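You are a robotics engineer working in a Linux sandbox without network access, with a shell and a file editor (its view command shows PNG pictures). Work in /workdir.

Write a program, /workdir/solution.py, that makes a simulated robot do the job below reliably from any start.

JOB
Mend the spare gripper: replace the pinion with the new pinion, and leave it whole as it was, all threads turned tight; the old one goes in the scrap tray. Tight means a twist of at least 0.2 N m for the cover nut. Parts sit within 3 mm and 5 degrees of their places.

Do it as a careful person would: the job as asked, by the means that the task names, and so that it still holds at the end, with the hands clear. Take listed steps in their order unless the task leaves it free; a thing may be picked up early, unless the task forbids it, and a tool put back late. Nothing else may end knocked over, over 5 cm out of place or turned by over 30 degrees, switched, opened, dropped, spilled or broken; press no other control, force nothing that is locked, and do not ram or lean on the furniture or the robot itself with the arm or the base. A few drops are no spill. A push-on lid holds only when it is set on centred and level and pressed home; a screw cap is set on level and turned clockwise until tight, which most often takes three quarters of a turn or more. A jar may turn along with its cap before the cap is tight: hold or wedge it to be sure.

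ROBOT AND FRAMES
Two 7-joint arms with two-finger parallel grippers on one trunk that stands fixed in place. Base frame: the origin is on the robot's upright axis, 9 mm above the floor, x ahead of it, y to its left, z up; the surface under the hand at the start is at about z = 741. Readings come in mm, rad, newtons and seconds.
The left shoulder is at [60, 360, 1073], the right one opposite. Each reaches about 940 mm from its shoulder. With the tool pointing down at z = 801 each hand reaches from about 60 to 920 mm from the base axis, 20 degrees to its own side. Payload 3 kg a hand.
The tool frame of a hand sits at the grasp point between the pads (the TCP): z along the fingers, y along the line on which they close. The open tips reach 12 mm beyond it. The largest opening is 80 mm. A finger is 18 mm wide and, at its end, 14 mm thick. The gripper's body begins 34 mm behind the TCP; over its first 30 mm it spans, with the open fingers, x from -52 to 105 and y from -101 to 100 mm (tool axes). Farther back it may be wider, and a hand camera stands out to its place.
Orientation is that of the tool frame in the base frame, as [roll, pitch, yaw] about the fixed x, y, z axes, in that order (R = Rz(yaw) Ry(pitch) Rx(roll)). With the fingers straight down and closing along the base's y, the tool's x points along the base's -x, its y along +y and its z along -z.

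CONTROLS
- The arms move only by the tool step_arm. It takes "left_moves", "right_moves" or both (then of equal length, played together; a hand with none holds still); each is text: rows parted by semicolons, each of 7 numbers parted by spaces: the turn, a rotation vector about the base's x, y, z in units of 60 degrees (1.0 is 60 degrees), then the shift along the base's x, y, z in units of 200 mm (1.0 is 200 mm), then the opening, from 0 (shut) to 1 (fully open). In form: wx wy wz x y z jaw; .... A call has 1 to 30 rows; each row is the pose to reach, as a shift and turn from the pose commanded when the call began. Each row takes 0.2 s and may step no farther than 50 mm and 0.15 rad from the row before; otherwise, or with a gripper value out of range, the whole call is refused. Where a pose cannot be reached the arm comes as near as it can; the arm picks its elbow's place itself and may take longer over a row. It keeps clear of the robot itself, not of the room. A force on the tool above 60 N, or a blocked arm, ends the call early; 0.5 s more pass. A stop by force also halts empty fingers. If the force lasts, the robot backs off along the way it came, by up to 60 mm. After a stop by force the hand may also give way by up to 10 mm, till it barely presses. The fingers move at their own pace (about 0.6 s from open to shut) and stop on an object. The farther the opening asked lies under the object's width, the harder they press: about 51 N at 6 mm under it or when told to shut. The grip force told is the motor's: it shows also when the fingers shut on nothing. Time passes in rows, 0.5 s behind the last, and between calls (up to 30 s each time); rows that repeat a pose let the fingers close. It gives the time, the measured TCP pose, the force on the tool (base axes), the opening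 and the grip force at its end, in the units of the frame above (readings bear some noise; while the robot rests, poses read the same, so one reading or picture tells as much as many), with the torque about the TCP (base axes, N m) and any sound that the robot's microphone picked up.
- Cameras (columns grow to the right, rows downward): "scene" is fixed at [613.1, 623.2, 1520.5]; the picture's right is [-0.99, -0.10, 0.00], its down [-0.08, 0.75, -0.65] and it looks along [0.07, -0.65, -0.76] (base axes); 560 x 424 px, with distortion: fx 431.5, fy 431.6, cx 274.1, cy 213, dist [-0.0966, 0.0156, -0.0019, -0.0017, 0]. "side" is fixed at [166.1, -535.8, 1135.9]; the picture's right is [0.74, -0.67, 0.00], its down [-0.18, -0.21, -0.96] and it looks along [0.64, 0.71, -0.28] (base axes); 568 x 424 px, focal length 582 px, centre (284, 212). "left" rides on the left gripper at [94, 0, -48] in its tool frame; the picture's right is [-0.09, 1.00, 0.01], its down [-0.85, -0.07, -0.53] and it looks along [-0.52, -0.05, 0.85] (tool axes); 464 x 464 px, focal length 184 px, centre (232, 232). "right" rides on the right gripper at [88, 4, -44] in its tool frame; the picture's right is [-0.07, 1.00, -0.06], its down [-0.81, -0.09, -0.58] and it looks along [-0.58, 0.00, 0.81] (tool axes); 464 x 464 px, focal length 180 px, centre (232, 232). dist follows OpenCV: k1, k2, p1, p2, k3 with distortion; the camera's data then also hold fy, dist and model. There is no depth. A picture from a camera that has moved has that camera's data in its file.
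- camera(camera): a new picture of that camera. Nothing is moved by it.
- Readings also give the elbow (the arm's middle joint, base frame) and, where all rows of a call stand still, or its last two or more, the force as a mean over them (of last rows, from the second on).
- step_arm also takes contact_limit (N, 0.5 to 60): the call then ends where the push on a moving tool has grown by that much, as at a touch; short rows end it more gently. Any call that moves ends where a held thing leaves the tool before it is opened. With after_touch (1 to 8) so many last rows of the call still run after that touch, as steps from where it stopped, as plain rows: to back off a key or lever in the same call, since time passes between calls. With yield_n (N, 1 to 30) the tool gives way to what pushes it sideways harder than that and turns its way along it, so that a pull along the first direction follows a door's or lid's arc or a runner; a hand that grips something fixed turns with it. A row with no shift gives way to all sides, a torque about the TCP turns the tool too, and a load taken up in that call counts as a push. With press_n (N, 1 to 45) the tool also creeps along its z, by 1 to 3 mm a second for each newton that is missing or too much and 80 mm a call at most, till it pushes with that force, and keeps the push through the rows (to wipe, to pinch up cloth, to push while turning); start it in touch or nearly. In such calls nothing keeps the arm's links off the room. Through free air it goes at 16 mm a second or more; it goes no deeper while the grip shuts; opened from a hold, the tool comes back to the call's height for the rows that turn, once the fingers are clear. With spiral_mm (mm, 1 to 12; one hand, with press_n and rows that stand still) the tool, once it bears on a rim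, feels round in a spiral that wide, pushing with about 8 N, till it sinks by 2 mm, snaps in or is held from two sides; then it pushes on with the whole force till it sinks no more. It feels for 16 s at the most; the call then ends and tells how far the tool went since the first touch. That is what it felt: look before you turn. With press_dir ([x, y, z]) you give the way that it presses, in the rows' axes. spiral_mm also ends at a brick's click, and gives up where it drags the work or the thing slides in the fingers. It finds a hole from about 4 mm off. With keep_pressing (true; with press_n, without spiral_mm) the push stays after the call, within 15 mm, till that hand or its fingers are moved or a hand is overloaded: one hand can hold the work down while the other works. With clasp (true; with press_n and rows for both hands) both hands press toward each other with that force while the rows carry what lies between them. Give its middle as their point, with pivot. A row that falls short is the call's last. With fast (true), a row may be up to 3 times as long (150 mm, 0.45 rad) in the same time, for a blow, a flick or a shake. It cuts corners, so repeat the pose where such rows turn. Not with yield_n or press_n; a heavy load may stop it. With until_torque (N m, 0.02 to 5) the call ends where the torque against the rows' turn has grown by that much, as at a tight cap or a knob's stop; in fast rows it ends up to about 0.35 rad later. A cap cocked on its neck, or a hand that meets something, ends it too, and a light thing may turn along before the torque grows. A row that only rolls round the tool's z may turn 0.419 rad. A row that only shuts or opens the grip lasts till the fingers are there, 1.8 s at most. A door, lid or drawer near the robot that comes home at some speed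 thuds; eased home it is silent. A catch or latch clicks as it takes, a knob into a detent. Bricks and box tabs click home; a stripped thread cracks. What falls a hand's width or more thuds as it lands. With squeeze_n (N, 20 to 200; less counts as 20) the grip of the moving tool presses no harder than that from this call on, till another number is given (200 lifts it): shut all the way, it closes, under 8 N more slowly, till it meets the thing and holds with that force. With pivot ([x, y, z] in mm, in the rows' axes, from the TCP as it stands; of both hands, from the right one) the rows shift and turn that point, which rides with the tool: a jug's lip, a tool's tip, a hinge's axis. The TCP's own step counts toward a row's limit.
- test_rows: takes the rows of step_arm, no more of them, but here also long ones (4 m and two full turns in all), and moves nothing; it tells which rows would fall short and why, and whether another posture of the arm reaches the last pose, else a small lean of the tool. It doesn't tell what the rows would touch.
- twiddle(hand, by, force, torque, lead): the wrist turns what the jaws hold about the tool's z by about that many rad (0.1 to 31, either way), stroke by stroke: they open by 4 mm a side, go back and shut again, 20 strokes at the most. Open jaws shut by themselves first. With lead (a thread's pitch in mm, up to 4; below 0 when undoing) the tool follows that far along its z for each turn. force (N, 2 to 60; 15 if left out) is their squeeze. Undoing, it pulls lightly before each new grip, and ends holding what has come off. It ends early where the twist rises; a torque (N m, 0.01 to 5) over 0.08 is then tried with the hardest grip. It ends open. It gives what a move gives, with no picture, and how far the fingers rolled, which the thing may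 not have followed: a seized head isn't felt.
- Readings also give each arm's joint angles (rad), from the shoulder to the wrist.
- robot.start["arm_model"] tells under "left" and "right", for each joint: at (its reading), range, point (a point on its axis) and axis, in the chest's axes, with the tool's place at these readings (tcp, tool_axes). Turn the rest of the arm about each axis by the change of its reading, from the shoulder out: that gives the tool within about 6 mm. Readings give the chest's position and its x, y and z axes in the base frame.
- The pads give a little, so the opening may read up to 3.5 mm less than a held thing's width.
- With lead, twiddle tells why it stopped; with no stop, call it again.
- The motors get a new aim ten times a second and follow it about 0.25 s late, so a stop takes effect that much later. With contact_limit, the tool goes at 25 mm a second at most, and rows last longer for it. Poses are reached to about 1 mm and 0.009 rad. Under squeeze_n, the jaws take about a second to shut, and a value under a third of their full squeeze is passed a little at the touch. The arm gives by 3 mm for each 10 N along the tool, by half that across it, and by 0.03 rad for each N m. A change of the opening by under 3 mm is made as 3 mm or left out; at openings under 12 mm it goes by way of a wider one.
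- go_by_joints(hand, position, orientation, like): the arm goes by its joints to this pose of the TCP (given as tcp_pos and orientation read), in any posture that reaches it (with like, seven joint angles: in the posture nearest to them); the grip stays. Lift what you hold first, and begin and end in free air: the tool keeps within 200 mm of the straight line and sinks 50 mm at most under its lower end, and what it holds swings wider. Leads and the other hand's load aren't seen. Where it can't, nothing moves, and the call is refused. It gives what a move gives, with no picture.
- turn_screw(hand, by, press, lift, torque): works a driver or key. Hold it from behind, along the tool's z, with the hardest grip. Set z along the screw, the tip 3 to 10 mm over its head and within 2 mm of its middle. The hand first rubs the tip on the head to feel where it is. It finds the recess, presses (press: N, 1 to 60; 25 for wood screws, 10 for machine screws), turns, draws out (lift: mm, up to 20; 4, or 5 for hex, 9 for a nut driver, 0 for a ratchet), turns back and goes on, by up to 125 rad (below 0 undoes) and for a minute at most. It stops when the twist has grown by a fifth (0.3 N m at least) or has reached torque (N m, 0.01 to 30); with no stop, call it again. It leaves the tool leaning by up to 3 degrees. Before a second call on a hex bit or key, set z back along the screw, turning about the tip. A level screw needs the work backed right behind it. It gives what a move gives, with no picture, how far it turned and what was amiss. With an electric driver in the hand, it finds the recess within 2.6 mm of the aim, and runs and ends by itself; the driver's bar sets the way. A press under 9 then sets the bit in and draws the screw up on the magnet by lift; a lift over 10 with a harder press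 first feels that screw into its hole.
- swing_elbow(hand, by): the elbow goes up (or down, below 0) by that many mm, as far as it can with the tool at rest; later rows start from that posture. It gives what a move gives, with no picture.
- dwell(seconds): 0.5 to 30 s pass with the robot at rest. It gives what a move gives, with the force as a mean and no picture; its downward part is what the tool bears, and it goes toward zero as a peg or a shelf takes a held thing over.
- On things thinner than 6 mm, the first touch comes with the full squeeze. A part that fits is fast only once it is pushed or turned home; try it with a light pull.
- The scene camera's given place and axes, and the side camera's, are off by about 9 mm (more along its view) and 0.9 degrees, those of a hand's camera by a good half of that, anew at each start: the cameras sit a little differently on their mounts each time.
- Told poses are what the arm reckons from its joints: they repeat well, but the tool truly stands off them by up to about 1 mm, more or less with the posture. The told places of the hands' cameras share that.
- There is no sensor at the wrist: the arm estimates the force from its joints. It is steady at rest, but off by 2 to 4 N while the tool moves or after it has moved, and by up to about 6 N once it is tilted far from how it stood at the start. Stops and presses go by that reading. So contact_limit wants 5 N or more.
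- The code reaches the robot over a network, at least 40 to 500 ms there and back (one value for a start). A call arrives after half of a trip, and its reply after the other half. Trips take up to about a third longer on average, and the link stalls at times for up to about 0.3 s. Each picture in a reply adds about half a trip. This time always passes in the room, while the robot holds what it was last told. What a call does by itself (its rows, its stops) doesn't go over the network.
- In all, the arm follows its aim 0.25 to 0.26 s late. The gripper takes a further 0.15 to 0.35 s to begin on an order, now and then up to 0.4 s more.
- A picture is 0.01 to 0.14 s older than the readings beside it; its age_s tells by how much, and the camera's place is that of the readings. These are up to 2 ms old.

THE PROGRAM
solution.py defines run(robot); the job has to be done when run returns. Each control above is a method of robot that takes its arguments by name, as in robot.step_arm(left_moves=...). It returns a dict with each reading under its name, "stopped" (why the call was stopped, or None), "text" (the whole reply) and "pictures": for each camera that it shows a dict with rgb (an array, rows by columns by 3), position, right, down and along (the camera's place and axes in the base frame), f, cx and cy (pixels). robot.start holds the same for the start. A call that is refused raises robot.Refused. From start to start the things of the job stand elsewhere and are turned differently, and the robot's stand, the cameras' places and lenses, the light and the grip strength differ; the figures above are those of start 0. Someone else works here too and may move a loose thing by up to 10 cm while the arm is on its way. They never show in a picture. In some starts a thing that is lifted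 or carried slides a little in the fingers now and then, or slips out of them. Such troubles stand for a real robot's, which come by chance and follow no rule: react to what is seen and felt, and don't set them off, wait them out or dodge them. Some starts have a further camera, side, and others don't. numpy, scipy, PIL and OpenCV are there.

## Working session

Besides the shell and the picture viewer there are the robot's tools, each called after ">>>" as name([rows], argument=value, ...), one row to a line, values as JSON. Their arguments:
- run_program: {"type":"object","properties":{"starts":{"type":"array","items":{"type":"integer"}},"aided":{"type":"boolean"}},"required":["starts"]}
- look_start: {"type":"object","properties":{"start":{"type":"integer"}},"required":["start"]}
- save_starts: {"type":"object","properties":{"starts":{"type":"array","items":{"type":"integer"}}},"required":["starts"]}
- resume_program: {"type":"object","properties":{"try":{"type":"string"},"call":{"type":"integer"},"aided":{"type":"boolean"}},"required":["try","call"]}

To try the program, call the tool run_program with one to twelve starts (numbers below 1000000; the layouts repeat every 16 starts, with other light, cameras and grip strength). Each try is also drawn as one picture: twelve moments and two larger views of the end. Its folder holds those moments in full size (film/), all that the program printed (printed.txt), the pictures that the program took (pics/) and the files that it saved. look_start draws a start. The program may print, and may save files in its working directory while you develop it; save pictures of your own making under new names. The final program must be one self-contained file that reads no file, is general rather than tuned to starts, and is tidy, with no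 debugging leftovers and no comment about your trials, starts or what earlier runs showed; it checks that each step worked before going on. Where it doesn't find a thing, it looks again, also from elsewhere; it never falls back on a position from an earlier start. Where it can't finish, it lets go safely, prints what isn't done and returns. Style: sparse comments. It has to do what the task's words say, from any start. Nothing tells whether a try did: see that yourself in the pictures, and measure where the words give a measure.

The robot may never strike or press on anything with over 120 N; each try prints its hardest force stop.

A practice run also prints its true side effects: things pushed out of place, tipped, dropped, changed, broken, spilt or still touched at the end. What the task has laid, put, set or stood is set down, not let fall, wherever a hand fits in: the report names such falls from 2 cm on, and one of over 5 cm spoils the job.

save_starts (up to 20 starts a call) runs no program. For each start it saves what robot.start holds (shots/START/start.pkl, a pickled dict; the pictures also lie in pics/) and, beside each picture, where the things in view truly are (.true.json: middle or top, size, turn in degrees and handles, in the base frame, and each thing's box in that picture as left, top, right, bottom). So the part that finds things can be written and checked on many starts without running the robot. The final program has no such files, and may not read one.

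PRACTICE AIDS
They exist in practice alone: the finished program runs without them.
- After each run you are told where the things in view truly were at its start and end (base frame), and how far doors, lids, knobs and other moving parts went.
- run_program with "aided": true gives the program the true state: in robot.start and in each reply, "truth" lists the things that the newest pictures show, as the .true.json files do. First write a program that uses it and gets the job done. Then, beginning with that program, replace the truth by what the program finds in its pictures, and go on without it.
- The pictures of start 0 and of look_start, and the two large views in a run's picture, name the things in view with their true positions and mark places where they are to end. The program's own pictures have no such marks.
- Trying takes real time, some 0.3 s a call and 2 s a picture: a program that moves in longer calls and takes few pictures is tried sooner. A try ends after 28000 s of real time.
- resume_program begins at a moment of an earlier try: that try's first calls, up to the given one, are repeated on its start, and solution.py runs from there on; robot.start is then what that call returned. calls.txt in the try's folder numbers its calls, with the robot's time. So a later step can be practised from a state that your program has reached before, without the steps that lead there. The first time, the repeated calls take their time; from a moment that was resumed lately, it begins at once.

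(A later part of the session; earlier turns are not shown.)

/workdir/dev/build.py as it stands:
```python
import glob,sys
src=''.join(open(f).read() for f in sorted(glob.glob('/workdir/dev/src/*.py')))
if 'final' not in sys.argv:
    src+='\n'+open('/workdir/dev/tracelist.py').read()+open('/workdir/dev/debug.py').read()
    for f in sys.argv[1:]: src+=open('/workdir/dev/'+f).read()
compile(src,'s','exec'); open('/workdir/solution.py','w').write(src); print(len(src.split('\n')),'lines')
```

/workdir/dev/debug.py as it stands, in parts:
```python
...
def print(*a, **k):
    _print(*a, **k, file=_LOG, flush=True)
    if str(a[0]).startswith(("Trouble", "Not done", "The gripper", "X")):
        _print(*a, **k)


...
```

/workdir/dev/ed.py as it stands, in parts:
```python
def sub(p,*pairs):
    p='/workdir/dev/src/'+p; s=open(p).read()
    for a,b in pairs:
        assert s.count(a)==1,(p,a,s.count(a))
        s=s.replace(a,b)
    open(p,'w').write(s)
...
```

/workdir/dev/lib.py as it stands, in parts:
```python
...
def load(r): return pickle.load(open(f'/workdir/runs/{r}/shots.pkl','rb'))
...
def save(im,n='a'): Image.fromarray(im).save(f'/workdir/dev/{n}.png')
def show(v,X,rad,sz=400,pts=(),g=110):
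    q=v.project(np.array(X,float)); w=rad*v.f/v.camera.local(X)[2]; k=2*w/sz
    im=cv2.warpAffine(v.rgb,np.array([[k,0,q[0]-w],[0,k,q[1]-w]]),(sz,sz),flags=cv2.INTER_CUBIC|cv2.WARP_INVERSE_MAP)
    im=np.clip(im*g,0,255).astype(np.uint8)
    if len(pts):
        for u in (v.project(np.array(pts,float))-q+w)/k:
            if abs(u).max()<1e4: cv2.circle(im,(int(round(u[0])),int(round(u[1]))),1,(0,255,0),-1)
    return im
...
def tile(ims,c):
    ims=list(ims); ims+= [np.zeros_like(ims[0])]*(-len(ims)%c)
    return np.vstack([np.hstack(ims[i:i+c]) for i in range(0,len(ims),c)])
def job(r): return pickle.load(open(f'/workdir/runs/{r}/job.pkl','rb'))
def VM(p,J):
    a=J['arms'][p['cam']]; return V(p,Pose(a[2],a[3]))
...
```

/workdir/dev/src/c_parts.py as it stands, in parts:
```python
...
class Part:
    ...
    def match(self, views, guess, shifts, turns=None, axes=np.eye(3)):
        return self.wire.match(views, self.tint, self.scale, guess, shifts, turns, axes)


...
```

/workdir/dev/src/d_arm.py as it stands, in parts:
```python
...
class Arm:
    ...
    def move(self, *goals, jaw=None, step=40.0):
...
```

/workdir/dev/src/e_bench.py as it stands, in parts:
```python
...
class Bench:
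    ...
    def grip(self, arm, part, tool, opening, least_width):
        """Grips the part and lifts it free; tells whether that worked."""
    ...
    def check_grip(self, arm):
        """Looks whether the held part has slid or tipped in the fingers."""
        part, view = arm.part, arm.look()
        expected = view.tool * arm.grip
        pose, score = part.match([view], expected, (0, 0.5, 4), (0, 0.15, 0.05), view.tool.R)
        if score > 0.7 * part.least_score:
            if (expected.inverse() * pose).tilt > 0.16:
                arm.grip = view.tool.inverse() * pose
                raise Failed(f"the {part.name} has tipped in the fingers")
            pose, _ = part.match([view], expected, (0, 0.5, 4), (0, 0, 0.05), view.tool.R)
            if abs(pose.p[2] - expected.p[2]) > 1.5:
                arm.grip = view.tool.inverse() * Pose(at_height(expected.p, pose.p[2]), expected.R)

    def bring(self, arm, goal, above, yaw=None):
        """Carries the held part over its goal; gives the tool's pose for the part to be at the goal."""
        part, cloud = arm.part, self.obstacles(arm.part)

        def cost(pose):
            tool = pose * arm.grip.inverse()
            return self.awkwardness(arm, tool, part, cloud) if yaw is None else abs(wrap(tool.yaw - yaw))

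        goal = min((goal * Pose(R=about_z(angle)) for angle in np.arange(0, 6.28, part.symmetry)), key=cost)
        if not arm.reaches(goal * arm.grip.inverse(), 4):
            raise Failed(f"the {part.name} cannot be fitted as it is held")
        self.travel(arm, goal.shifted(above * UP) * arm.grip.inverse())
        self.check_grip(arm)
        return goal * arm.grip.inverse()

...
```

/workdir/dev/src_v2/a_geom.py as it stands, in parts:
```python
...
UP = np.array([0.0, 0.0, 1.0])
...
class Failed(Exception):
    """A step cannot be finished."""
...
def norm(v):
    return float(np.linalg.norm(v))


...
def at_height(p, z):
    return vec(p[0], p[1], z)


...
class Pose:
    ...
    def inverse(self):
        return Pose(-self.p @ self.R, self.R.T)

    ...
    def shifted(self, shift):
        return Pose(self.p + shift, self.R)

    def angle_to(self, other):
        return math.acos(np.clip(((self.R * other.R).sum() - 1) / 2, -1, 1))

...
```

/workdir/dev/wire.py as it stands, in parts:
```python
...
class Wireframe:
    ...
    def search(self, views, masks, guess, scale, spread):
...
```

```bash
cd /workdir/dev; awk '/> scrap_pinion/,/> fit new/' ../runs/027_start50/log.txt | grep -v "match" | cut -c1-260 | tail -40; sed -n '/def recognise/,/def tray_in/p' src/e_bench.py; cat src/b_vision.py
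```

```text
 231  > scrap_pinion  t=487
 231   > find_tray  t=487
 235      TRUE V31 gear cover [402, 75, 762] y-85 t0; pinion [641, -30, 805] y-85 t0
 235    < spot_tray  = [P([624.7 233.1 771.9] [ 0.   0.  75.9]), [55.8 47. ]]
 235   > pick old pinion, [624.7 233.1 771.9] t=494
 241    < locate left, old pinion = False
 241    > find old pinion t=502
 251     < sightings old pinion, [V35, V36, V37, V38], arr = [[641.3 -30.5 805.6], [581.7 210.8 772.5], [410.  121.6 757.8]]
 257     < locate right, old pinion, [641.3 -30.5 805.6] = True
 265    < locate left, old pinion = False
 265    > find old pinion t=576
 275     < sightings old pinion, [V45, V46, V47, V48], arr = [[641.7 -30.7 805.6], [410.6 120.7 758.5], [410.7  70.4 756.3]]
 281     < locate right, old pinion, [641.7 -30.7 805.6] = True
 289    < locate left, old pinion = False
 289    > find old pinion t=651
 299     < sightings old pinion, [V55, V56, V57, V58], arr = [[641.5 -31.  805.6], [409.6 121.4 757.7], [415.   68.8 757.6]]
 305     < locate right, old pinion, [641.5 -31.  805.6] = True
 313    < locate left, old pinion = False
 313    > find old pinion t=727
 323     < sightings old pinion, [V65, V66, V67, V68], arr = [[641.3 -30.7 805.3], [412.3 118.8 760.3], [419.4  62.1 764. ]]
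 329     < locate right, old pinion, [641.3 -30.7 805.3] = True
 337    < locate left, old pinion = False
 337    > find old pinion t=800
 347     < sightings old pinion, [V75, V76, V77, V78], arr = [[641.3 -31.1 805.6], [581.5 214.6 769.6], [411. 120. 759.]]
 353     < locate right, old pinion, [641.3 -31.1 805.6] = True
 361    < locate left, old pinion = True
 361    < upright_grasp left, old pinion, 0.00 = P([642.5 -30.9 819.6] [0.  0.  5.2])
 365    < grip left, old pinion, P([642.5 -30.9 819.6] [0.  0.  5.2]), 25.60, 14.10 = True
 365   < pick  = left
 367     TRUE V85 pinion [624, 233, 833] y-90 t0 rel[ 1.2 -0.7 14.3]
 367   < spot_tray  = [P([625.7 232.9 771.9] [ 0.   0.  75.1]), [57.6 49.6]]
 368      ~ left {} every row is in reach None F None T None w None
 370       ~ left {'contact_limit': 6.0} stopped in row 15 (left hand): touch [624.8, 232.9, 780.3] F [1.4, -2.0, 0.1] T [0.26, 0.13, 0.15] w 16.4
 370    < lower left, P([624.8 233.1 780.8] [0.  0.  5.2]) = -0.46
 372   < set_down left, [624.7 233.1 755.9], 0.00 = True
 374      TRUE V86 pinion [624, 233, 766] y-85 t0
 378   < locate left, old pinion = True
 378   > find_tray  t=906
 380    < spot_tray  = [P([624.6 233.7 771.9] [ 0.   0.  75.6]), [55.7 47.2]]
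 380  > fit new pinion, -13.50, 30 t=911
    def recognise(self, part, views, place):
        """How well the views show the part near the place, in whatever attitude, and its pose."""
        if len(views) < 2:
            return 0.0, None
        reach = 5 + 0.2 * part.radius
        pose, score = part.match(views, part.centred(place), (reach, reach, 0.7 * reach))
        twin = any(other is not part and other.tint == part.tint and not other.lost
                   and norm(other.pose.p - pose.p) < 8 for other in self.parts)
        return (0.0 if twin else score), pose

    def locate(self, arm, part, place=None):
        """Measures the part where it is expected; tells whether it is there."""
        place = part.middle if place is None else place
        views = self.look_round(arm, place)
        score, pose = self.recognise(part, views, place)
        part.lost = score < part.least_score
        if part.lost:
            return False
        if pose.tilt < 0.2:
            level, level_score = part.match(views, Pose(pose.p, about_z(pose.yaw)), (2, 2, 2), (0, 0, 0.05))
            pose = level if level_score > 0.93 * score or pose.tilt * part.radius < 1.7 else pose
        if part.pose and abs(wrap(pose.yaw - part.pose.yaw)) > math.pi / 2:
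            pose = pose * Pose(R=about_z(math.pi))
        part.pose = pose
        return True

    def surveys(self, part):
        """Sets of pictures, each with places to try in any case: first where the part was, then farther afield."""
        first = self.arms[1]
        if part.pose:
            first, last = self.nearest_arm(part.pose.p), self.ground(part.middle) + 10 * UP
            above = at_height(np.minimum(last, self.frame.p + (20, 450, 0)), self.table)
            yield ([self.look_from(first, self.viewpoint(first, above, 190, yaw)) for yaw in (1.1, 0, -1.1, -2.2)],
                   self.ground(grid(last, 26, 26).reshape(-1, 3)) + 6 * UP)
        for stands in STANDS:
            for arm in sorted(self.arms, key=lambda arm: arm is not first):
                yield self.overview(arm, stands), []

    def sightings(self, part, views, hints):
        """Places where the pictures may show the part, the likeliest first."""
        middle = np.mean([view.tool.p for view in views], axis=0) + (40, 0, 0)
        places = self.ground(grid(middle, 350, part.radius / 8.6)) + 12 * UP
        spots = [spot for spot in spot_things(views, part.tint, places, self.visible) if self.on_bench(spot)]
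        found = [self.recognise(part, [view for view in views if self.visible(view, spot + 6 * UP)], spot)
                 for spot in spots[:14] + list(hints)]
        places = []
        for score, pose in sorted(found, key=lambda sighting: -sighting[0]):
            if score > 0.75 * part.least_score:
                place = pose(part.wire.middle * part.scale)
                places += [place] if all(norm(place - other) > 12 for other in places) else []
        return places[:3]

    def find(self, part):
        """Searches the bench for a part that is not where it was last seen."""
        for views, hints in self.surveys(part):
            if any(self.locate(self.nearest_arm(place), part, place) for place in self.sightings(part, views, hints)):
                return
        raise Failed(f"the {part.name} is not to be found")

    def tray_in(self, view):


# ---------------------------------------------------------------- pictures

def ramp(x, low, high):
    return np.clip((x - low) / (high - low), 0, 1).astype(np.float32)


def sample(image, uv):
    uv = np.asarray(uv, np.float32)
    shape = uv.shape[:-1]
    if uv.ndim != 3:
        uv = uv.reshape(-1, shape[-1] if shape else 1, 2)
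    out = cv2.remap(image, uv[..., 0], uv[..., 1], cv2.INTER_LINEAR, borderMode=cv2.BORDER_REPLICATE)
    return out.reshape(shape + image.shape[2:])


def hand_boxes(width):
    """The fingers and the palm as boxes in the tool frame."""
    boxes = [(vec(-33, -102, -110), vec(33, 102, -34))]
    for low, high in (((-9, 0, -10), (9, 14, 12)), ((-10, 5, -22), (10, 21, -10)), ((-11, 3, -34), (11, 27, -22))):
        low, high = vec(*low) + (0, width / 2, 0), vec(*high) + (0, width / 2, 0)
        boxes += [(low, high), (vec(low[0], -high[1], low[2]), vec(high[0], -low[1], high[2]))]
    return boxes


def blocked(eye, points, boxes, margin=0.0):
    """Tells for each point whether a box lies between it and the eye."""
    rays = points - eye
    rays = np.where(np.abs(rays) < 1e-6, 1e-6, rays)
    hit = np.zeros(points.shape[:-1], bool)
    for low, high in boxes:
        a, b = (low - margin - eye) / rays, (high + margin - eye) / rays
        hit |= np.maximum(np.minimum(a, b).max(-1), 0) < np.minimum(np.maximum(a, b).min(-1), 1)
    return hit


class View:
    """A hand camera's picture, white-balanced, with the poses at which it was taken."""

    def __init__(self, picture, tool, width, mount=None):
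        rgb = picture["rgb"].astype(np.float32)
        coarse = cv2.blur(rgb, (5, 5))[::4, ::4].reshape(-1, 3) + 1
        rgb /= np.median(coarse / coarse.mean(1, keepdims=True), axis=0) * np.median(coarse.mean(1))
        self.rgb = rgb
        self.grey = rgb.mean(2)
        r, g, b = cv2.split(cv2.GaussianBlur(rgb, (0, 0), 0.7))
        warmth = (r - np.minimum(g, b)) / (r + np.minimum(g, b) + 0.15)
        blue = ramp((b - r) / (b + r + 0.15), 0.10, 0.22)
        self.colour = {"blue": blue, "warm": ramp(warmth, 0.24, 0.40), "brown": ramp(warmth, 0.05, 0.12),
                       "pale": (1 - ramp(warmth, 0.11, 0.18)) * (1 - blue)}
        axes = np.array([picture[k] for k in ("right", "down", "along")], float).T
        self.told = Pose(picture["position"], Rotation.from_matrix(axes).as_matrix())
        self.f = float(picture["f"])
        self.centre = vec(picture["cx"], picture["cy"]) - 0.5
        self.tool, self.width = tool, width
        self.remount(mount)

    def remount(self, mount):
        self.camera = self.told * (mount or Pose())

    def project(self, points):
        q = self.camera.local(points)
        return self.centre + self.f * q[..., :2] / np.maximum(q[..., 2:], 1.0)

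    def on_plane(self, uv, z):
        uv = (np.asarray(uv, float) - self.centre) / self.f
        rays = np.concatenate([uv, np.ones_like(uv[..., :1])], -1) @ self.camera.R.T
        return self.camera.p + rays * (z - self.camera.p[2]) / np.minimum(rays[..., 2:], -1e-3)

    def sees(self, points, margin=3.0):
        uv = self.project(points)
        inside = ((uv > 3) & (uv < vec(*self.grey.shape[::-1]) - 4)).all(-1)
        eye, points = self.tool.local(self.camera.p), self.tool.local(points)
        return inside & ~blocked(eye, points, hand_boxes(self.width), margin)


class Shape:
    """A part as convex solids of one colour; its origin is the middle of its foot."""

    def __init__(self, colour, solids):
        self.colour, self.solids = colour, solids
        self.points = np.vstack(solids)


def outline(view, points):
    hull = cv2.convexHull(view.project(points).astype(np.float32), returnPoints=False)[:, 0]
    return hull, view.project(points[hull])


def depth_inside(polygon, uv):
    edge = np.roll(polygon, -1, 0) - polygon
    normal = np.c_[edge[:, 1], -edge[:, 0]] / (np.linalg.norm(edge, axis=1, keepdims=True) + 1e-9)
    return ((polygon * normal).sum(1) - uv @ normal.T).min(1)


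def contour(view, parts, index, scale, margin):
    """Visible points (in the part's frame) of a part's silhouette and their outward normals in the picture."""
    shape, pose = parts[index]
    hulls = [[outline(view, p(solid * scale)) for solid in s.solids] for s, p in parts]
    points, normals = [], []
    for k, (solid, (order, polygon)) in enumerate(zip(shape.solids, hulls[index])):
        edge = np.roll(polygon, -1, 0) - polygon
        length = np.linalg.norm(edge, axis=1) + 1e-9
        ends = np.cumsum(length)
        along = np.linspace(0, ends[-1], int(np.clip(ends[-1] / 2, 16, 140)), endpoint=False)
        i = np.searchsorted(ends, along)
        rest = ((ends[i] - along) / length[i])[:, None]
        point = rest * solid[order[i]] + (1 - rest) * solid[np.roll(order, -1)[i]]
        world = pose(point * scale)
        uv, keep = view.project(world), view.sees(world, margin)
        for j, others in enumerate(hulls):
            for m, (_, other) in enumerate(others):
                if (j, m) != (index, k):
                    middle = parts[j][1](parts[j][0].solids[m].mean(0) * scale)
                    in_front = middle[2] > pose.p[2] and (j == index or middle[2] > world[:, 2].min() - 5)
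                    if j == index or in_front:
                        keep &= depth_inside(other, uv) < -1.5
        points.append(point[keep])
        normals.append((np.c_[edge[i, 1], -edge[i, 0]] / length[i, None])[keep])
    return np.vstack(points), np.vstack(normals)


def find_edges(view, colour, uv, normals, span):
    """How far along each normal the colour ends, and whether it does."""
    steps = np.arange(-span - 2, span + 2.01, 0.5)
    share = sample(view.colour[colour], uv[:, None] + normals[:, None] * steps[:, None])
    drop = (share[:, :-8] + share[:, 2:-6] - share[:, 6:-2] - share[:, 8:]) / 2
    best = (drop - 0.2 * np.abs(steps[4:-4]) / span).argmax(1)
    offset = steps[4:-4][best]
    fine = np.linspace(-2, 2, 9)
    for _ in range(2):
        rgb = sample(view.rgb, uv[:, None] + normals[:, None] * (offset[:, None] + fine)[..., None])
        slope = np.maximum((np.diff(rgb, axis=1) * (rgb[:, -1:] - rgb[:, :1])).sum(2), 0) ** 2 + 1e-12
        offset = offset + slope @ (fine[1:] - 0.25) / slope.sum(1)
    return offset, drop[np.arange(len(uv)), best] > 0.55


def fit_outlines(views, model, start, spread, spans=(12, 8, 5, 3, 2, 2), margin=3.0):
    """Fits model(x) -> (parts, scale, mount) to colour edges; gives x and the share of edges that agree."""
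    start, spread = np.array(start, float), np.array(spread, float)
    x, agree = start.copy(), 0.0

    def place(values):
        parts, scale, mount = model(values)
        if mount is not None:
            for view in views:
                view.remount(mount)
        return parts, scale

    def misfit(values):
        parts, scale = place(values)
        return np.concatenate([(view.project(parts[i][1](points * scale)) * normals).sum(1) - goal
                               for view, i, points, normals, goal in matches])

    for span in spans:
        parts, scale = place(x)
        matches, total = [], 0
        for view, i in itertools.product(views, range(len(parts))):
            points, normals = contour(view, parts, i, scale, margin)
            if len(points):
                uv = view.project(parts[i][1](points * scale))
                offset, ok = find_edges(view, parts[i][0].colour, uv, normals, span)
                matches.append((view, i, points[ok], normals[ok], ((uv * normals).sum(1) + offset)[ok]))
                total += len(points)
        if sum(len(m[2]) for m in matches) < 12:
            return x, 0.0
        for _ in range(3):
            error = misfit(x)
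            slopes = np.array([(misfit(x + d * 1e-3) - error) * 1e3 for d in np.diag(spread)])
            weighted = slopes / (1 + (error / (0.25 * span)) ** 2) / span ** 2
            x -= spread * np.linalg.solve(weighted @ slopes.T + np.eye(len(x)), weighted @ error + (x - start) / spread)
        agree = float((np.abs(misfit(x)) < 1.0).sum()) / total
    return x, agree


def edge_field(view, tint):
    """Per pixel, the edge's direction as a doubled-angle vector, and a penalty for the wrong colour."""
    dy, dx = np.gradient(np.log(cv2.GaussianBlur(view.rgb, (0, 0), 0.7) + 0.15), axis=(0, 1))
    field = np.dstack([(dx * dx - dy * dy).sum(2), 2 * (dx * dy).sum(2)])
    field /= np.linalg.norm(field, axis=2, keepdims=True) + 0.004
    return np.dstack([field, 0.6 * (cv2.dilate(view.colour[tint], np.ones((3, 3))) - 1)])


class Wireframe:
    """The edges of upright prisms (outline, bottom, top) and of holes, and from where each can be seen."""

    def __init__(self, prisms, holes):
        self.prisms = prisms
        lines = [(a, b - a, True) for hole in holes for a, b in zip(hole, np.roll(hole, -1, 0))]
        for polygon, bottom, top in prisms:
            sides = np.roll(polygon, -1, 0) - polygon
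            for corner, side, before in zip(polygon, sides, np.roll(sides, 1, 0)):
                lines += [(corner + z * UP, side, True) for z in (bottom, top) if norm(side) > 1.7]
                lines.append((corner + bottom * UP, (top - bottom) * UP, np.cross(unit(before), unit(side))[2] > 0.5))
        samples = [(start + way * (k + 0.5) / count, unit(way), sharp) for start, way, sharp in lines
                   for count in [math.ceil(norm(way) / 7)] for k in range(count)]
        points, ways, sharp = (np.array(column) for column in zip(*samples))
        self.directions = np.float32([toward(2.4 * k) * math.sqrt(1 - z * z) + z * UP
                                      for k, z in enumerate(np.linspace(-0.997, 0.997, 400))])
        steps = self.directions[:, None] * np.arange(1.5, 40, 1.5)[:, None, None, None]
        seen = ~self.inside(points + steps).any(0) & (sharp | ~self.inside(points - steps).any(0))
        keep = seen.mean(0) > 0.03
        self.points, self.ways, self.seen = points[keep], np.float32(ways[keep]), np.float32(seen[:, keep])
        self.middle = (points.min(0) + points.max(0)) / 2

    def inside(self, points):
        x, y, z = np.moveaxis(points, -1, 0)
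        radius, angle, hit = np.hypot(x, y), np.arctan2(y, x), False
        for polygon, bottom, top in self.prisms:
            x, y, _ = np.linspace(polygon, np.roll(polygon, -1, 0), 20).reshape(-1, 3).T
            rim = np.interp(angle, np.arctan2(y, x), np.hypot(x, y), period=math.tau)
            hit = hit | (radius < rim - 0.25) & (z > bottom + 0.1) & (z < top - 0.1)
        return hit

    def agreement(self, view, field, free, R, middles, scale):
        """How well the edges that are free to be seen lie on the picture's, for many poses at once."""
        axes, origin = np.float32(view.camera.R.T @ R), np.float32(view.camera.local(middles))
        q = axes @ np.float32((self.points - self.middle).T * scale) + origin[..., None]
        way = axes @ self.ways.T
        x, y = q[:, 0] / np.maximum(q[:, 2], 1), q[:, 1] / np.maximum(q[:, 2], 1)
        a, b = way[:, 1] - y * way[:, 2], x * way[:, 2] - way[:, 0]
        found = sample(field, np.stack([x, y], -1) * view.f + np.float32(view.centre))
        seen = self.seen[(np.einsum("ni,nij->nj", -origin, axes) @ self.directions.T).argmax(1)] * free
        count, weight = seen.sum(1) + 1, seen / (a * a + b * b + 0.1)
        total = (found[..., 2] * seen).sum(1)
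        # As a covariance, so that plain straight edges score nothing.
        for shown, wanted in ((found[..., 0], (a * a - b * b) * weight), (found[..., 1], 2 * a * b * weight)):
            total += (shown * wanted).sum(1) - (shown * seen).sum(1) * wanted.sum(1) / count
        return total / np.sqrt(count * ((self.seen @ free).mean() + 1))

    def match(self, views, tint, scale, guess, shifts, turns, axes):
        """Searches the pose by shifts and turns about the axes, or in any attitude; gives it and its score."""
        def poses(x):
            return Rotation.from_rotvec(x[:, 3:] @ axes.T).as_matrix() @ guess.R, middle + x[:, :3] @ axes.T

        def scores(x):
            placed = poses(x)
            return np.mean([self.agreement(view, field, free, *placed, scale)
                            for view, field, free in zip(views, fields, frees)], axis=0) - (x * x) @ pull

        rng, middle = np.random.default_rng(0), guess(self.middle * scale)
        spread = np.r_[shifts, turns or (9, 9, 9)]
        pull = 0.003 / (spread + 1e-9) ** 2
        x = rng.normal(0, spread, (2000 if turns else 24000, 6))
        frees = [np.float32(view.sees(guess(self.points * scale), 0.5) | (not turns)) for view in views]
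        if not turns:
            x[:, 3:] = Rotation.random(len(x), rng).as_rotvec()
            x[::5, 3:5] = 0
        stride = (spread > 0) / np.repeat((1, np.linalg.norm(self.points - self.middle, axis=1).mean()), 3)
        sharp = [edge_field(view, tint) for view in views]
        for blur, count, steps in ((2, len(x) // 50, (2.5, 2, 1.5, 1.5, 1)), (1, 100, (1.5, 1.2, 1, 0.8, 0.6, 0.6)),
                                   (0.4, 30, np.geomspace(0.7, 0.1, 12))):
            fields = [cv2.GaussianBlur(field, (0, 0), blur * view.f / max(view.camera.local(middle)[2], 50))
                      for view, field in zip(views, sharp)]
            x = x[np.argsort(-np.concatenate([scores(x[i:i + 2000]) for i in range(0, len(x), 2000)]))]
            normals = poses(x)[0][:, :, 2]
            same_way_up = normals @ normals[0] > 0
            x = np.vstack([x[same_way_up][:count // 2], x[~same_way_up][:count // 2]])
            for step in steps:
                trials = x[:, None] + rng.normal(0, step * stride, (len(x), 10, 6)) * (np.arange(10) > 0)[:, None]
                x = trials[np.arange(len(x)), scores(trials.reshape(-1, 6)).reshape(-1, 10).argmax(1)]
        final = scores(x)
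        R, middle = (values[final.argmax()] for values in poses(x))
        return Pose(middle - R @ self.middle * scale, R), final.max()
```

```bash
cd /workdir/dev; cat lib.py; cat ed.py; cat src/a_geom.py
```

```text
import glob,pickle,sys,time
import numpy as np
np.set_printoptions(suppress=True,precision=2,linewidth=220)
exec(''.join(open(f).read() for f in sorted(glob.glob('/workdir/dev/src/*.py'))))
from PIL import Image
def load(r): return pickle.load(open(f'/workdir/runs/{r}/shots.pkl','rb'))
def V(p,mount=None): return View(p,Pose(p['tcp'],p['R']),p['width'],mount)
def save(im,n='a'): Image.fromarray(im).save(f'/workdir/dev/{n}.png')
def show(v,X,rad,sz=400,pts=(),g=110):
    q=v.project(np.array(X,float)); w=rad*v.f/v.camera.local(X)[2]; k=2*w/sz
    im=cv2.warpAffine(v.rgb,np.array([[k,0,q[0]-w],[0,k,q[1]-w]]),(sz,sz),flags=cv2.INTER_CUBIC|cv2.WARP_INVERSE_MAP)
    im=np.clip(im*g,0,255).astype(np.uint8)
    if len(pts):
        for u in (v.project(np.array(pts,float))-q+w)/k:
            if abs(u).max()<1e4: cv2.circle(im,(int(round(u[0])),int(round(u[1]))),1,(0,255,0),-1)
    return im
def cpts(v,parts,s,m=3): return np.vstack([parts[i][1](contour(v,parts,i,s,m)[0]*s) for i in range(len(parts))])
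def tile(ims,c):
    ims=list(ims); ims+= [np.zeros_like(ims[0])]*(-len(ims)%c)
    return np.vstack([np.hstack(ims[i:i+c]) for i in range(0,len(ims),c)])
def job(r): return pickle.load(open(f'/workdir/runs/{r}/job.pkl','rb'))
def VM(p,J):
    a=J['arms'][p['cam']]; return V(p,Pose(a[2],a[3]))
def thing(S,name):
    for p in S:
        for t in p['truth'] or []:
            if t['name']==name: return t
def mk(n,s):
    if 'pinion' in n: return Pinion(n,'pale' if 'new' in n else 'brown',s,None)
    return Nut(n,'blue',s,None) if 'nut' in n else Cover(n,'warm',s,None)
def wpts(p,v):
    W=p.wire; return p.pose(p.points[W.seen[(W.directions@p.pose.local(v.camera.p)).argmax()]>0])
class FakeRobot:
    Refused=KeyError
    def __init__(s): s.start=pickle.load(open('/workdir/shots/0/start.pkl','rb'))
def bench(J):
    B=Repair(FakeRobot());B.frame=Pose(*J['frame']);B.scale=J['scale'];B.table=J['table']
    for a in B.arms:
        q=J['arms'][a.name];a.frame=Pose(q[0],q[1]);a.mount=Pose(q[2],q[3])
    pins = [ring(4, top, 6, y) for y, top in ((-STUD, STUD_TOP), (0, SHAFT_TOP), (STUD, STUD_TOP))]
    B.fixture = B.frame(np.vstack([box_cloud(at_height(low, -DECK), high) for low, high in FIXTURE]+pins)*B.scale)
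    return B

def sub(p,*pairs):
    p='/workdir/dev/src/'+p; s=open(p).read()
    for a,b in pairs:
        assert s.count(a)==1,(p,a,s.count(a))
        s=s.replace(a,b)
    open(p,'w').write(s)
def cut(p,a,b,new):
    p='/workdir/dev/src/'+p; s=open(p).read()
    assert s.count(a)==1,(p,a,s.count(a))
    i=s.index(a); j=s.index(b,i+1) if b else len(s)
    open(p,'w').write(s[:i]+new+s[j:])
"""Replace the pinion of the spare gripper and close it up again. Lengths are in mm."""
import itertools
import math

import cv2
import numpy as np
from scipy import ndimage
from scipy.spatial.transform import Rotation

UP = np.array([0.0, 0.0, 1.0])
FLIP = np.diag([-1.0, 1.0, -1.0])


class Failed(Exception):
    """A step cannot be finished."""


# ---------------------------------------------------------------- geometry

def vec(*values):
    return np.array(values, float)


def norm(v):
    return float(np.linalg.norm(v))


def unit(v):
    return np.asarray(v, float) / max(norm(v), 1e-9)


def flat(v):
    return vec(v[0], v[1], 0)


def at_height(p, z):
    return vec(p[0], p[1], z)


def heading(v):
    return math.atan2(v[1], v[0])


def toward(angle):
    return vec(math.cos(angle), math.sin(angle), 0)


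def wrap(angle, period=2 * math.pi):
    return (angle + period / 2) % period - period / 2


def turn(rotvec):
    return cv2.Rodrigues(np.array(rotvec, float))[0]


def turn_of(R):
    return Rotation.from_matrix(R).as_rotvec()


def about_z(angle):
    return turn(angle * UP)


def between(a, b):
    """The shortest turn that takes direction a to direction b."""
    axis = np.cross(a, b)
    return turn(unit(axis) * math.atan2(norm(axis), a @ b))


def leaning(yaw, lean=0.0):
    """Fingers down and leaning away from the camera; at yaw 0 that is on the robot's side."""
    return about_z(yaw) @ turn((0, -lean, 0)) @ FLIP


class Pose:
    def __init__(self, p=(0, 0, 0), R=None):
        self.p = np.array(p, float)
        self.R = np.eye(3) if R is None else R

    def __call__(self, points):
        return np.asarray(points, float) @ self.R.T + self.p

    def __mul__(self, other):
        return Pose(self(other.p), self.R @ other.R)

    def inverse(self):
        return Pose(-self.p @ self.R, self.R.T)

    def local(self, points):
        return (np.asarray(points, float) - self.p) @ self.R

    def shifted(self, shift):
        return Pose(self.p + shift, self.R)

    def angle_to(self, other):
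        return math.acos(np.clip(((self.R * other.R).sum() - 1) / 2, -1, 1))

    @property
    def yaw(self):
        return math.atan2(-self.R[0, 1], self.R[1, 1])

    @property
    def tilt(self):
        return math.acos(np.clip(self.R[2, 2], -1, 1))


def ring(radius, z, count=48, y=0.0):
    a = np.arange(count) * 2 * math.pi / count
    return np.c_[radius * np.cos(a), y + radius * np.sin(a), np.full(count, float(z))]


def lathe(*profile):
    return np.vstack([ring(r, z) for r, z in profile])


def corners(low, high):
    return np.array(list(itertools.product(*zip(low, high))), float)


def box_cloud(low, high, step=7.0):
    """Points on the top and the sides of a box."""
    grid = np.stack(np.meshgrid(*(np.linspace(a, b, 2 + int((b - a) / step)) for a, b in zip(low, high))), -1)
    outer = np.ones(grid.shape[:3], bool)
    outer[1:-1, 1:-1, :-1] = False
    return grid[outer]
```

```bash
cd /workdir/dev; cat > t12.py <<'E'
import glob,re,collections
D=collections.defaultdict(list)
for f in sorted(glob.glob('/workdir/runs/0[12]*/log.txt')):
    L=open(f).read().split('\n')
    for i,l in enumerate(L):
        m=re.search(r'< locate (\w+), ([a-z ]+?)(,.*)? = (\w+)',l)
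        if m:
            ms=[x for x in L[i-2:i] if '< match' in x and x.split()[0]==l.split()[0]]
            if ms:
                sc=float(ms[0].rsplit(',',1)[1].strip(' ]'))
                D[m.group(2).split()[-1] if 'nut' in m.group(2) else m.group(2),m.group(4)].append((sc,f.split('/')[3][:3]+'_'+f.split('/')[3][9:]))
for k in sorted(D):
    v=sorted(D[k],reverse=k[1]=='False'); print(k,len(v),v[:14])
E
python t12.py
cat > t.py <<'E'
from lib import *
r='027_start50';S=load(r);J=job(r)
ims=[show(VM(S[i],J),(641.5,-30.5,805),35,260) for i in (32,33,34,39,40,41)]
save(tile(ims,3))
E
OMP_NUM_THREADS=1 python t.py
```

```text
('cover', 'False') 1 [(-0.03, '023_33')]
('cover', 'True') 126 [(0.46, '027_53'), (0.47, '026_6'), (0.47, '027_53'), (0.48, '026_8'), (0.48, '027_50'), (0.48, '027_50'), (0.49, '021_32'), (0.49, '021_32'), (0.49, '021_41'), (0.5, '021_33'), (0.5, '021_41'), (0.5, '023_33'), (0.5, '026_8'), (0.5, '027_44')]
('new pinion', 'False') 72 [(0.26, '026_6'), (0.26, '026_6'), (0.25, '026_6'), (0.25, '026_6'), (0.24, '026_6'), (0.24, '026_6'), (0.24, '026_6'), (0.24, '026_6'), (0.23, '026_6'), (0.23, '026_6'), (0.22, '026_7'), (0.22, '026_6'), (0.21, '026_6'), (0.21, '026_6')]
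('new pinion', 'True') 181 [(0.26, '026_6'), (0.27, '026_6'), (0.28, '026_6'), (0.32, '025_2'), (0.32, '025_2'), (0.33, '026_6'), (0.33, '026_6'), (0.34, '021_43'), (0.34, '026_6'), (0.34, '026_6'), (0.34, '026_6'), (0.34, '026_8'), (0.35, '026_6'), (0.36, '021_43')]
('nut', 'False') 21 [(0.59, '025_3'), (0.24, '026_3'), (0.24, '026_3'), (0.21, '026_3'), (0.17, '026_3'), (0.17, '026_3'), (0.17, '026_3'), (0.17, '025_4'), (0.16, '026_3'), (0.14, '026_3'), (0.14, '026_3'), (0.14, '026_3'), (0.13, '026_3'), (0.12, '026_3')]
('nut', 'True') 328 [(0.32, '026_3'), (0.32, '026_4'), (0.33, '026_4'), (0.34, '026_4'), (0.34, '026_4'), (0.35, '026_4'), (0.37, '020_5'), (0.37, '020_5'), (0.37, '020_5'), (0.38, '026_8'), (0.39, '026_8'), (0.4, '023_34'), (0.4, '023_34'), (0.42, '023_39')]
('old pinion', 'False') 5 [(0.25, '027_50'), (0.25, '027_50'), (0.24, '027_50'), (0.24, '027_50'), (0.23, '027_50')]
('old pinion', 'True') 109 [(0.27, '027_50'), (0.29, '021_35'), (0.29, '021_35'), (0.3, '021_35'), (0.3, '021_35'), (0.3, '021_35'), (0.3, '021_40'), (0.3, '023_35'), (0.3, '026_7'), (0.3, '027_44'), (0.3, '027_46'), (0.31, '020_5'), (0.31, '021_42'), (0.31, '023_35')]
```

View /workdir/dev/a.png

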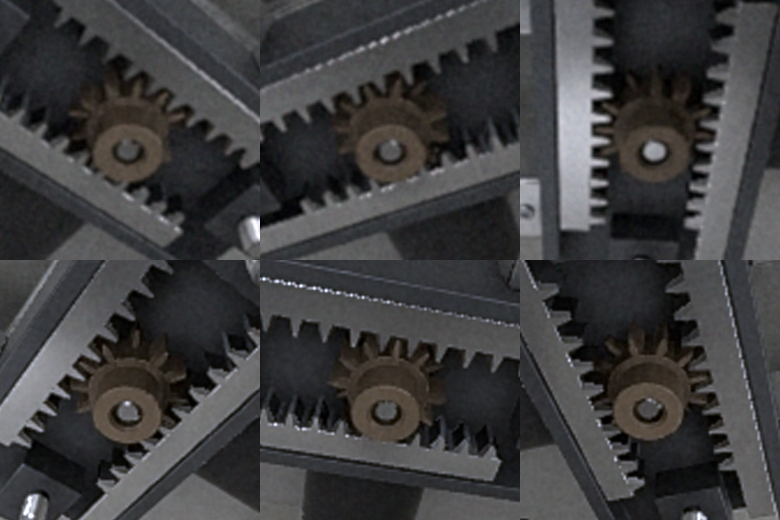

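```bash
cd /workdir/dev; cat > t13.py <<'E'
import glob,re,collections,numpy as np
D=collections.defaultdict(list)
num=lambda s:[float(x) for x in re.findall(r'-?\d+\.?\d*',s)]
for f in sorted(glob.glob('/workdir/runs/0[12]*/log.txt')):
    L=open(f).read().split('\n')
    for i,l in enumerate(L):
        m=re.search(r'< bring (\w+), ([a-z ]+?), (.*)',l)
        if m and '< match' in L[i-2] and '< match' in L[i-3]:
            g=num(m.group(3)); a=num(L[i-2].split('=')[1])
            per={'cover':360,'new pinion':30}.get(m.group(2))
            lo=[x for x in L[i:i+6] if '< lower' in x]
            if per: D[m.group(2)].append((round((a[5]-g[5]+per/2)%per-per/2,1),a[6],f.split('/')[3][:3]+'_'+f.split('/')[3][9:],lo and lo[0].split('=')[-1]))
for k in D:
    v=sorted(D[k],key=lambda x:-abs(x[0])); print(k,len(v),np.std([x[0] for x in v[3:]]),v[:14])
E
python t13.py
```

```text
(no output)
```

```bash
cd /workdir/dev; sed -i "s/'< match' in L\[i-2\] and '< match' in L\[i-3\]/'< match' in L[i-2]/; s/(\[a-z \]+?), (.\*)',l)/(P.*)',l)/" t13.py; python - <<'E'
s=open('t13.py').read()
s=s.replace("g=num(m.group(3))","nm=[x for x in L[:i] if '< grip' in x][-1].split(', ')[1]; g=num(m.group(2))").replace(".get(m.group(2))",".get(nm)").replace("D[m.group(2)]","D[nm]")
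open('t13.py','w').write(s)
E
python t13.py
```

```text
new pinion 36 1.3613988376757844 [(-5.2, 0.39, '027_49', ' 10.58'), (-4.7, 0.38, '027_46', ' -0.70'), (-3.6, 0.35, '027_54', ' -0.27'), (3.3, 0.38, '023_35', ' 10.81'), (-2.8, 0.34, '021_40', ' -0.83'), (-2.6, 0.42, '026_10', ' -0.27'), (-2.3, 0.31, '021_38', ' -0.50'), (2.2, 0.35, '020_4', ' 18.17'), (-1.8, 0.34, '021_41', ' 18.45'), (-1.7, 0.37, '020_5', ' -1.25'), (-1.6, 0.33, '023_34', ' -0.05'), (-1.5, 0.33, '026_7', ' -0.36'), (1.5, 0.35, '027_47', ' 9.05'), (-1.4, 0.4, '025_0', ' 0.15')]
cover 29 0.2858600642471084 [(4.8, 0.33, '027_46', ' 12.41'), (-4.2, 0.33, '020_4', ' 12.01'), (-0.7, 0.33, '020_5', ' -1.25'), (0.6, 0.45, '020_12', ' -2.06'), (-0.5, 0.3, '023_33', ' -1.25'), (-0.5, 0.37, '023_35', ' -1.61'), (0.5, 0.31, '027_49', ' -1.23'), (-0.4, 0.27, '021_41', ' -1.14'), (0.4, 0.24, '027_53', ' -0.65'), (-0.3, 0.29, '021_33', ' -1.12'), (-0.3, 0.33, '021_38', ' -0.93'), (-0.3, 0.51, '023_43', ' -1.12'), (0.3, 0.31, '027_45', ' -1.37'), (-0.3, 0.34, '027_51', ' -1.05')]
```

```bash
cd /workdir/dev; python - <<'E'
from ed import *
sub('e_bench.py',
("""        part.lost = score < part.least_score
        if part.lost:
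""","""        # A fainter match will do if it only confirms what is known.
        known = part.pose and norm(pose.p - part.pose.p) < 3 and (part.pose.inverse() * pose).tilt < 0.15
        part.lost = score < part.least_score * (0.65 if known else 1)
        if part.lost:
"""),
('''        """Looks whether the held part has slid or tipped in the fingers."""
''','''        """Looks how the held part sits in the fingers; tells whether it has slid or turned."""
'''),
("""        if score > 0.7 * part.least_score:
            if (expected.inverse() * pose).tilt > 0.16:
                arm.grip = view.tool.inverse() * pose
                raise Failed(f"the {part.name} has tipped in the fingers")
            pose, _ = part.match([view], expected, (0, 0.5, 4), (0, 0, 0.05), view.tool.R)
            if abs(pose.p[2] - expected.p[2]) > 1.5:
                arm.grip = view.tool.inverse() * Pose(at_height(expected.p, pose.p[2]), expected.R)
""","""        if score < 0.7 * part.least_score:
            return False
        if (expected.inverse() * pose).tilt > 0.16:
            arm.grip = view.tool.inverse() * pose
            raise Failed(f"the {part.name} has tipped in the fingers")
        pose, _ = part.match([view], expected, (0, 0.5, 4), (0, 0, 0.05), view.tool.R)
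        if max(abs(pose.p[2] - expected.p[2]), pose.angle_to(expected) * part.radius) < 1.5:
            return False
        arm.grip = view.tool.inverse() * Pose(at_height(expected.p, pose.p[2]), pose.R)
        return True
"""),
("""        self.check_grip(arm)
""","""        if self.check_grip(arm):
            arm.move(goal.shifted(above * UP) * arm.grip.inverse())
"""))
E
python build.py
```

```text
1598 lines
```

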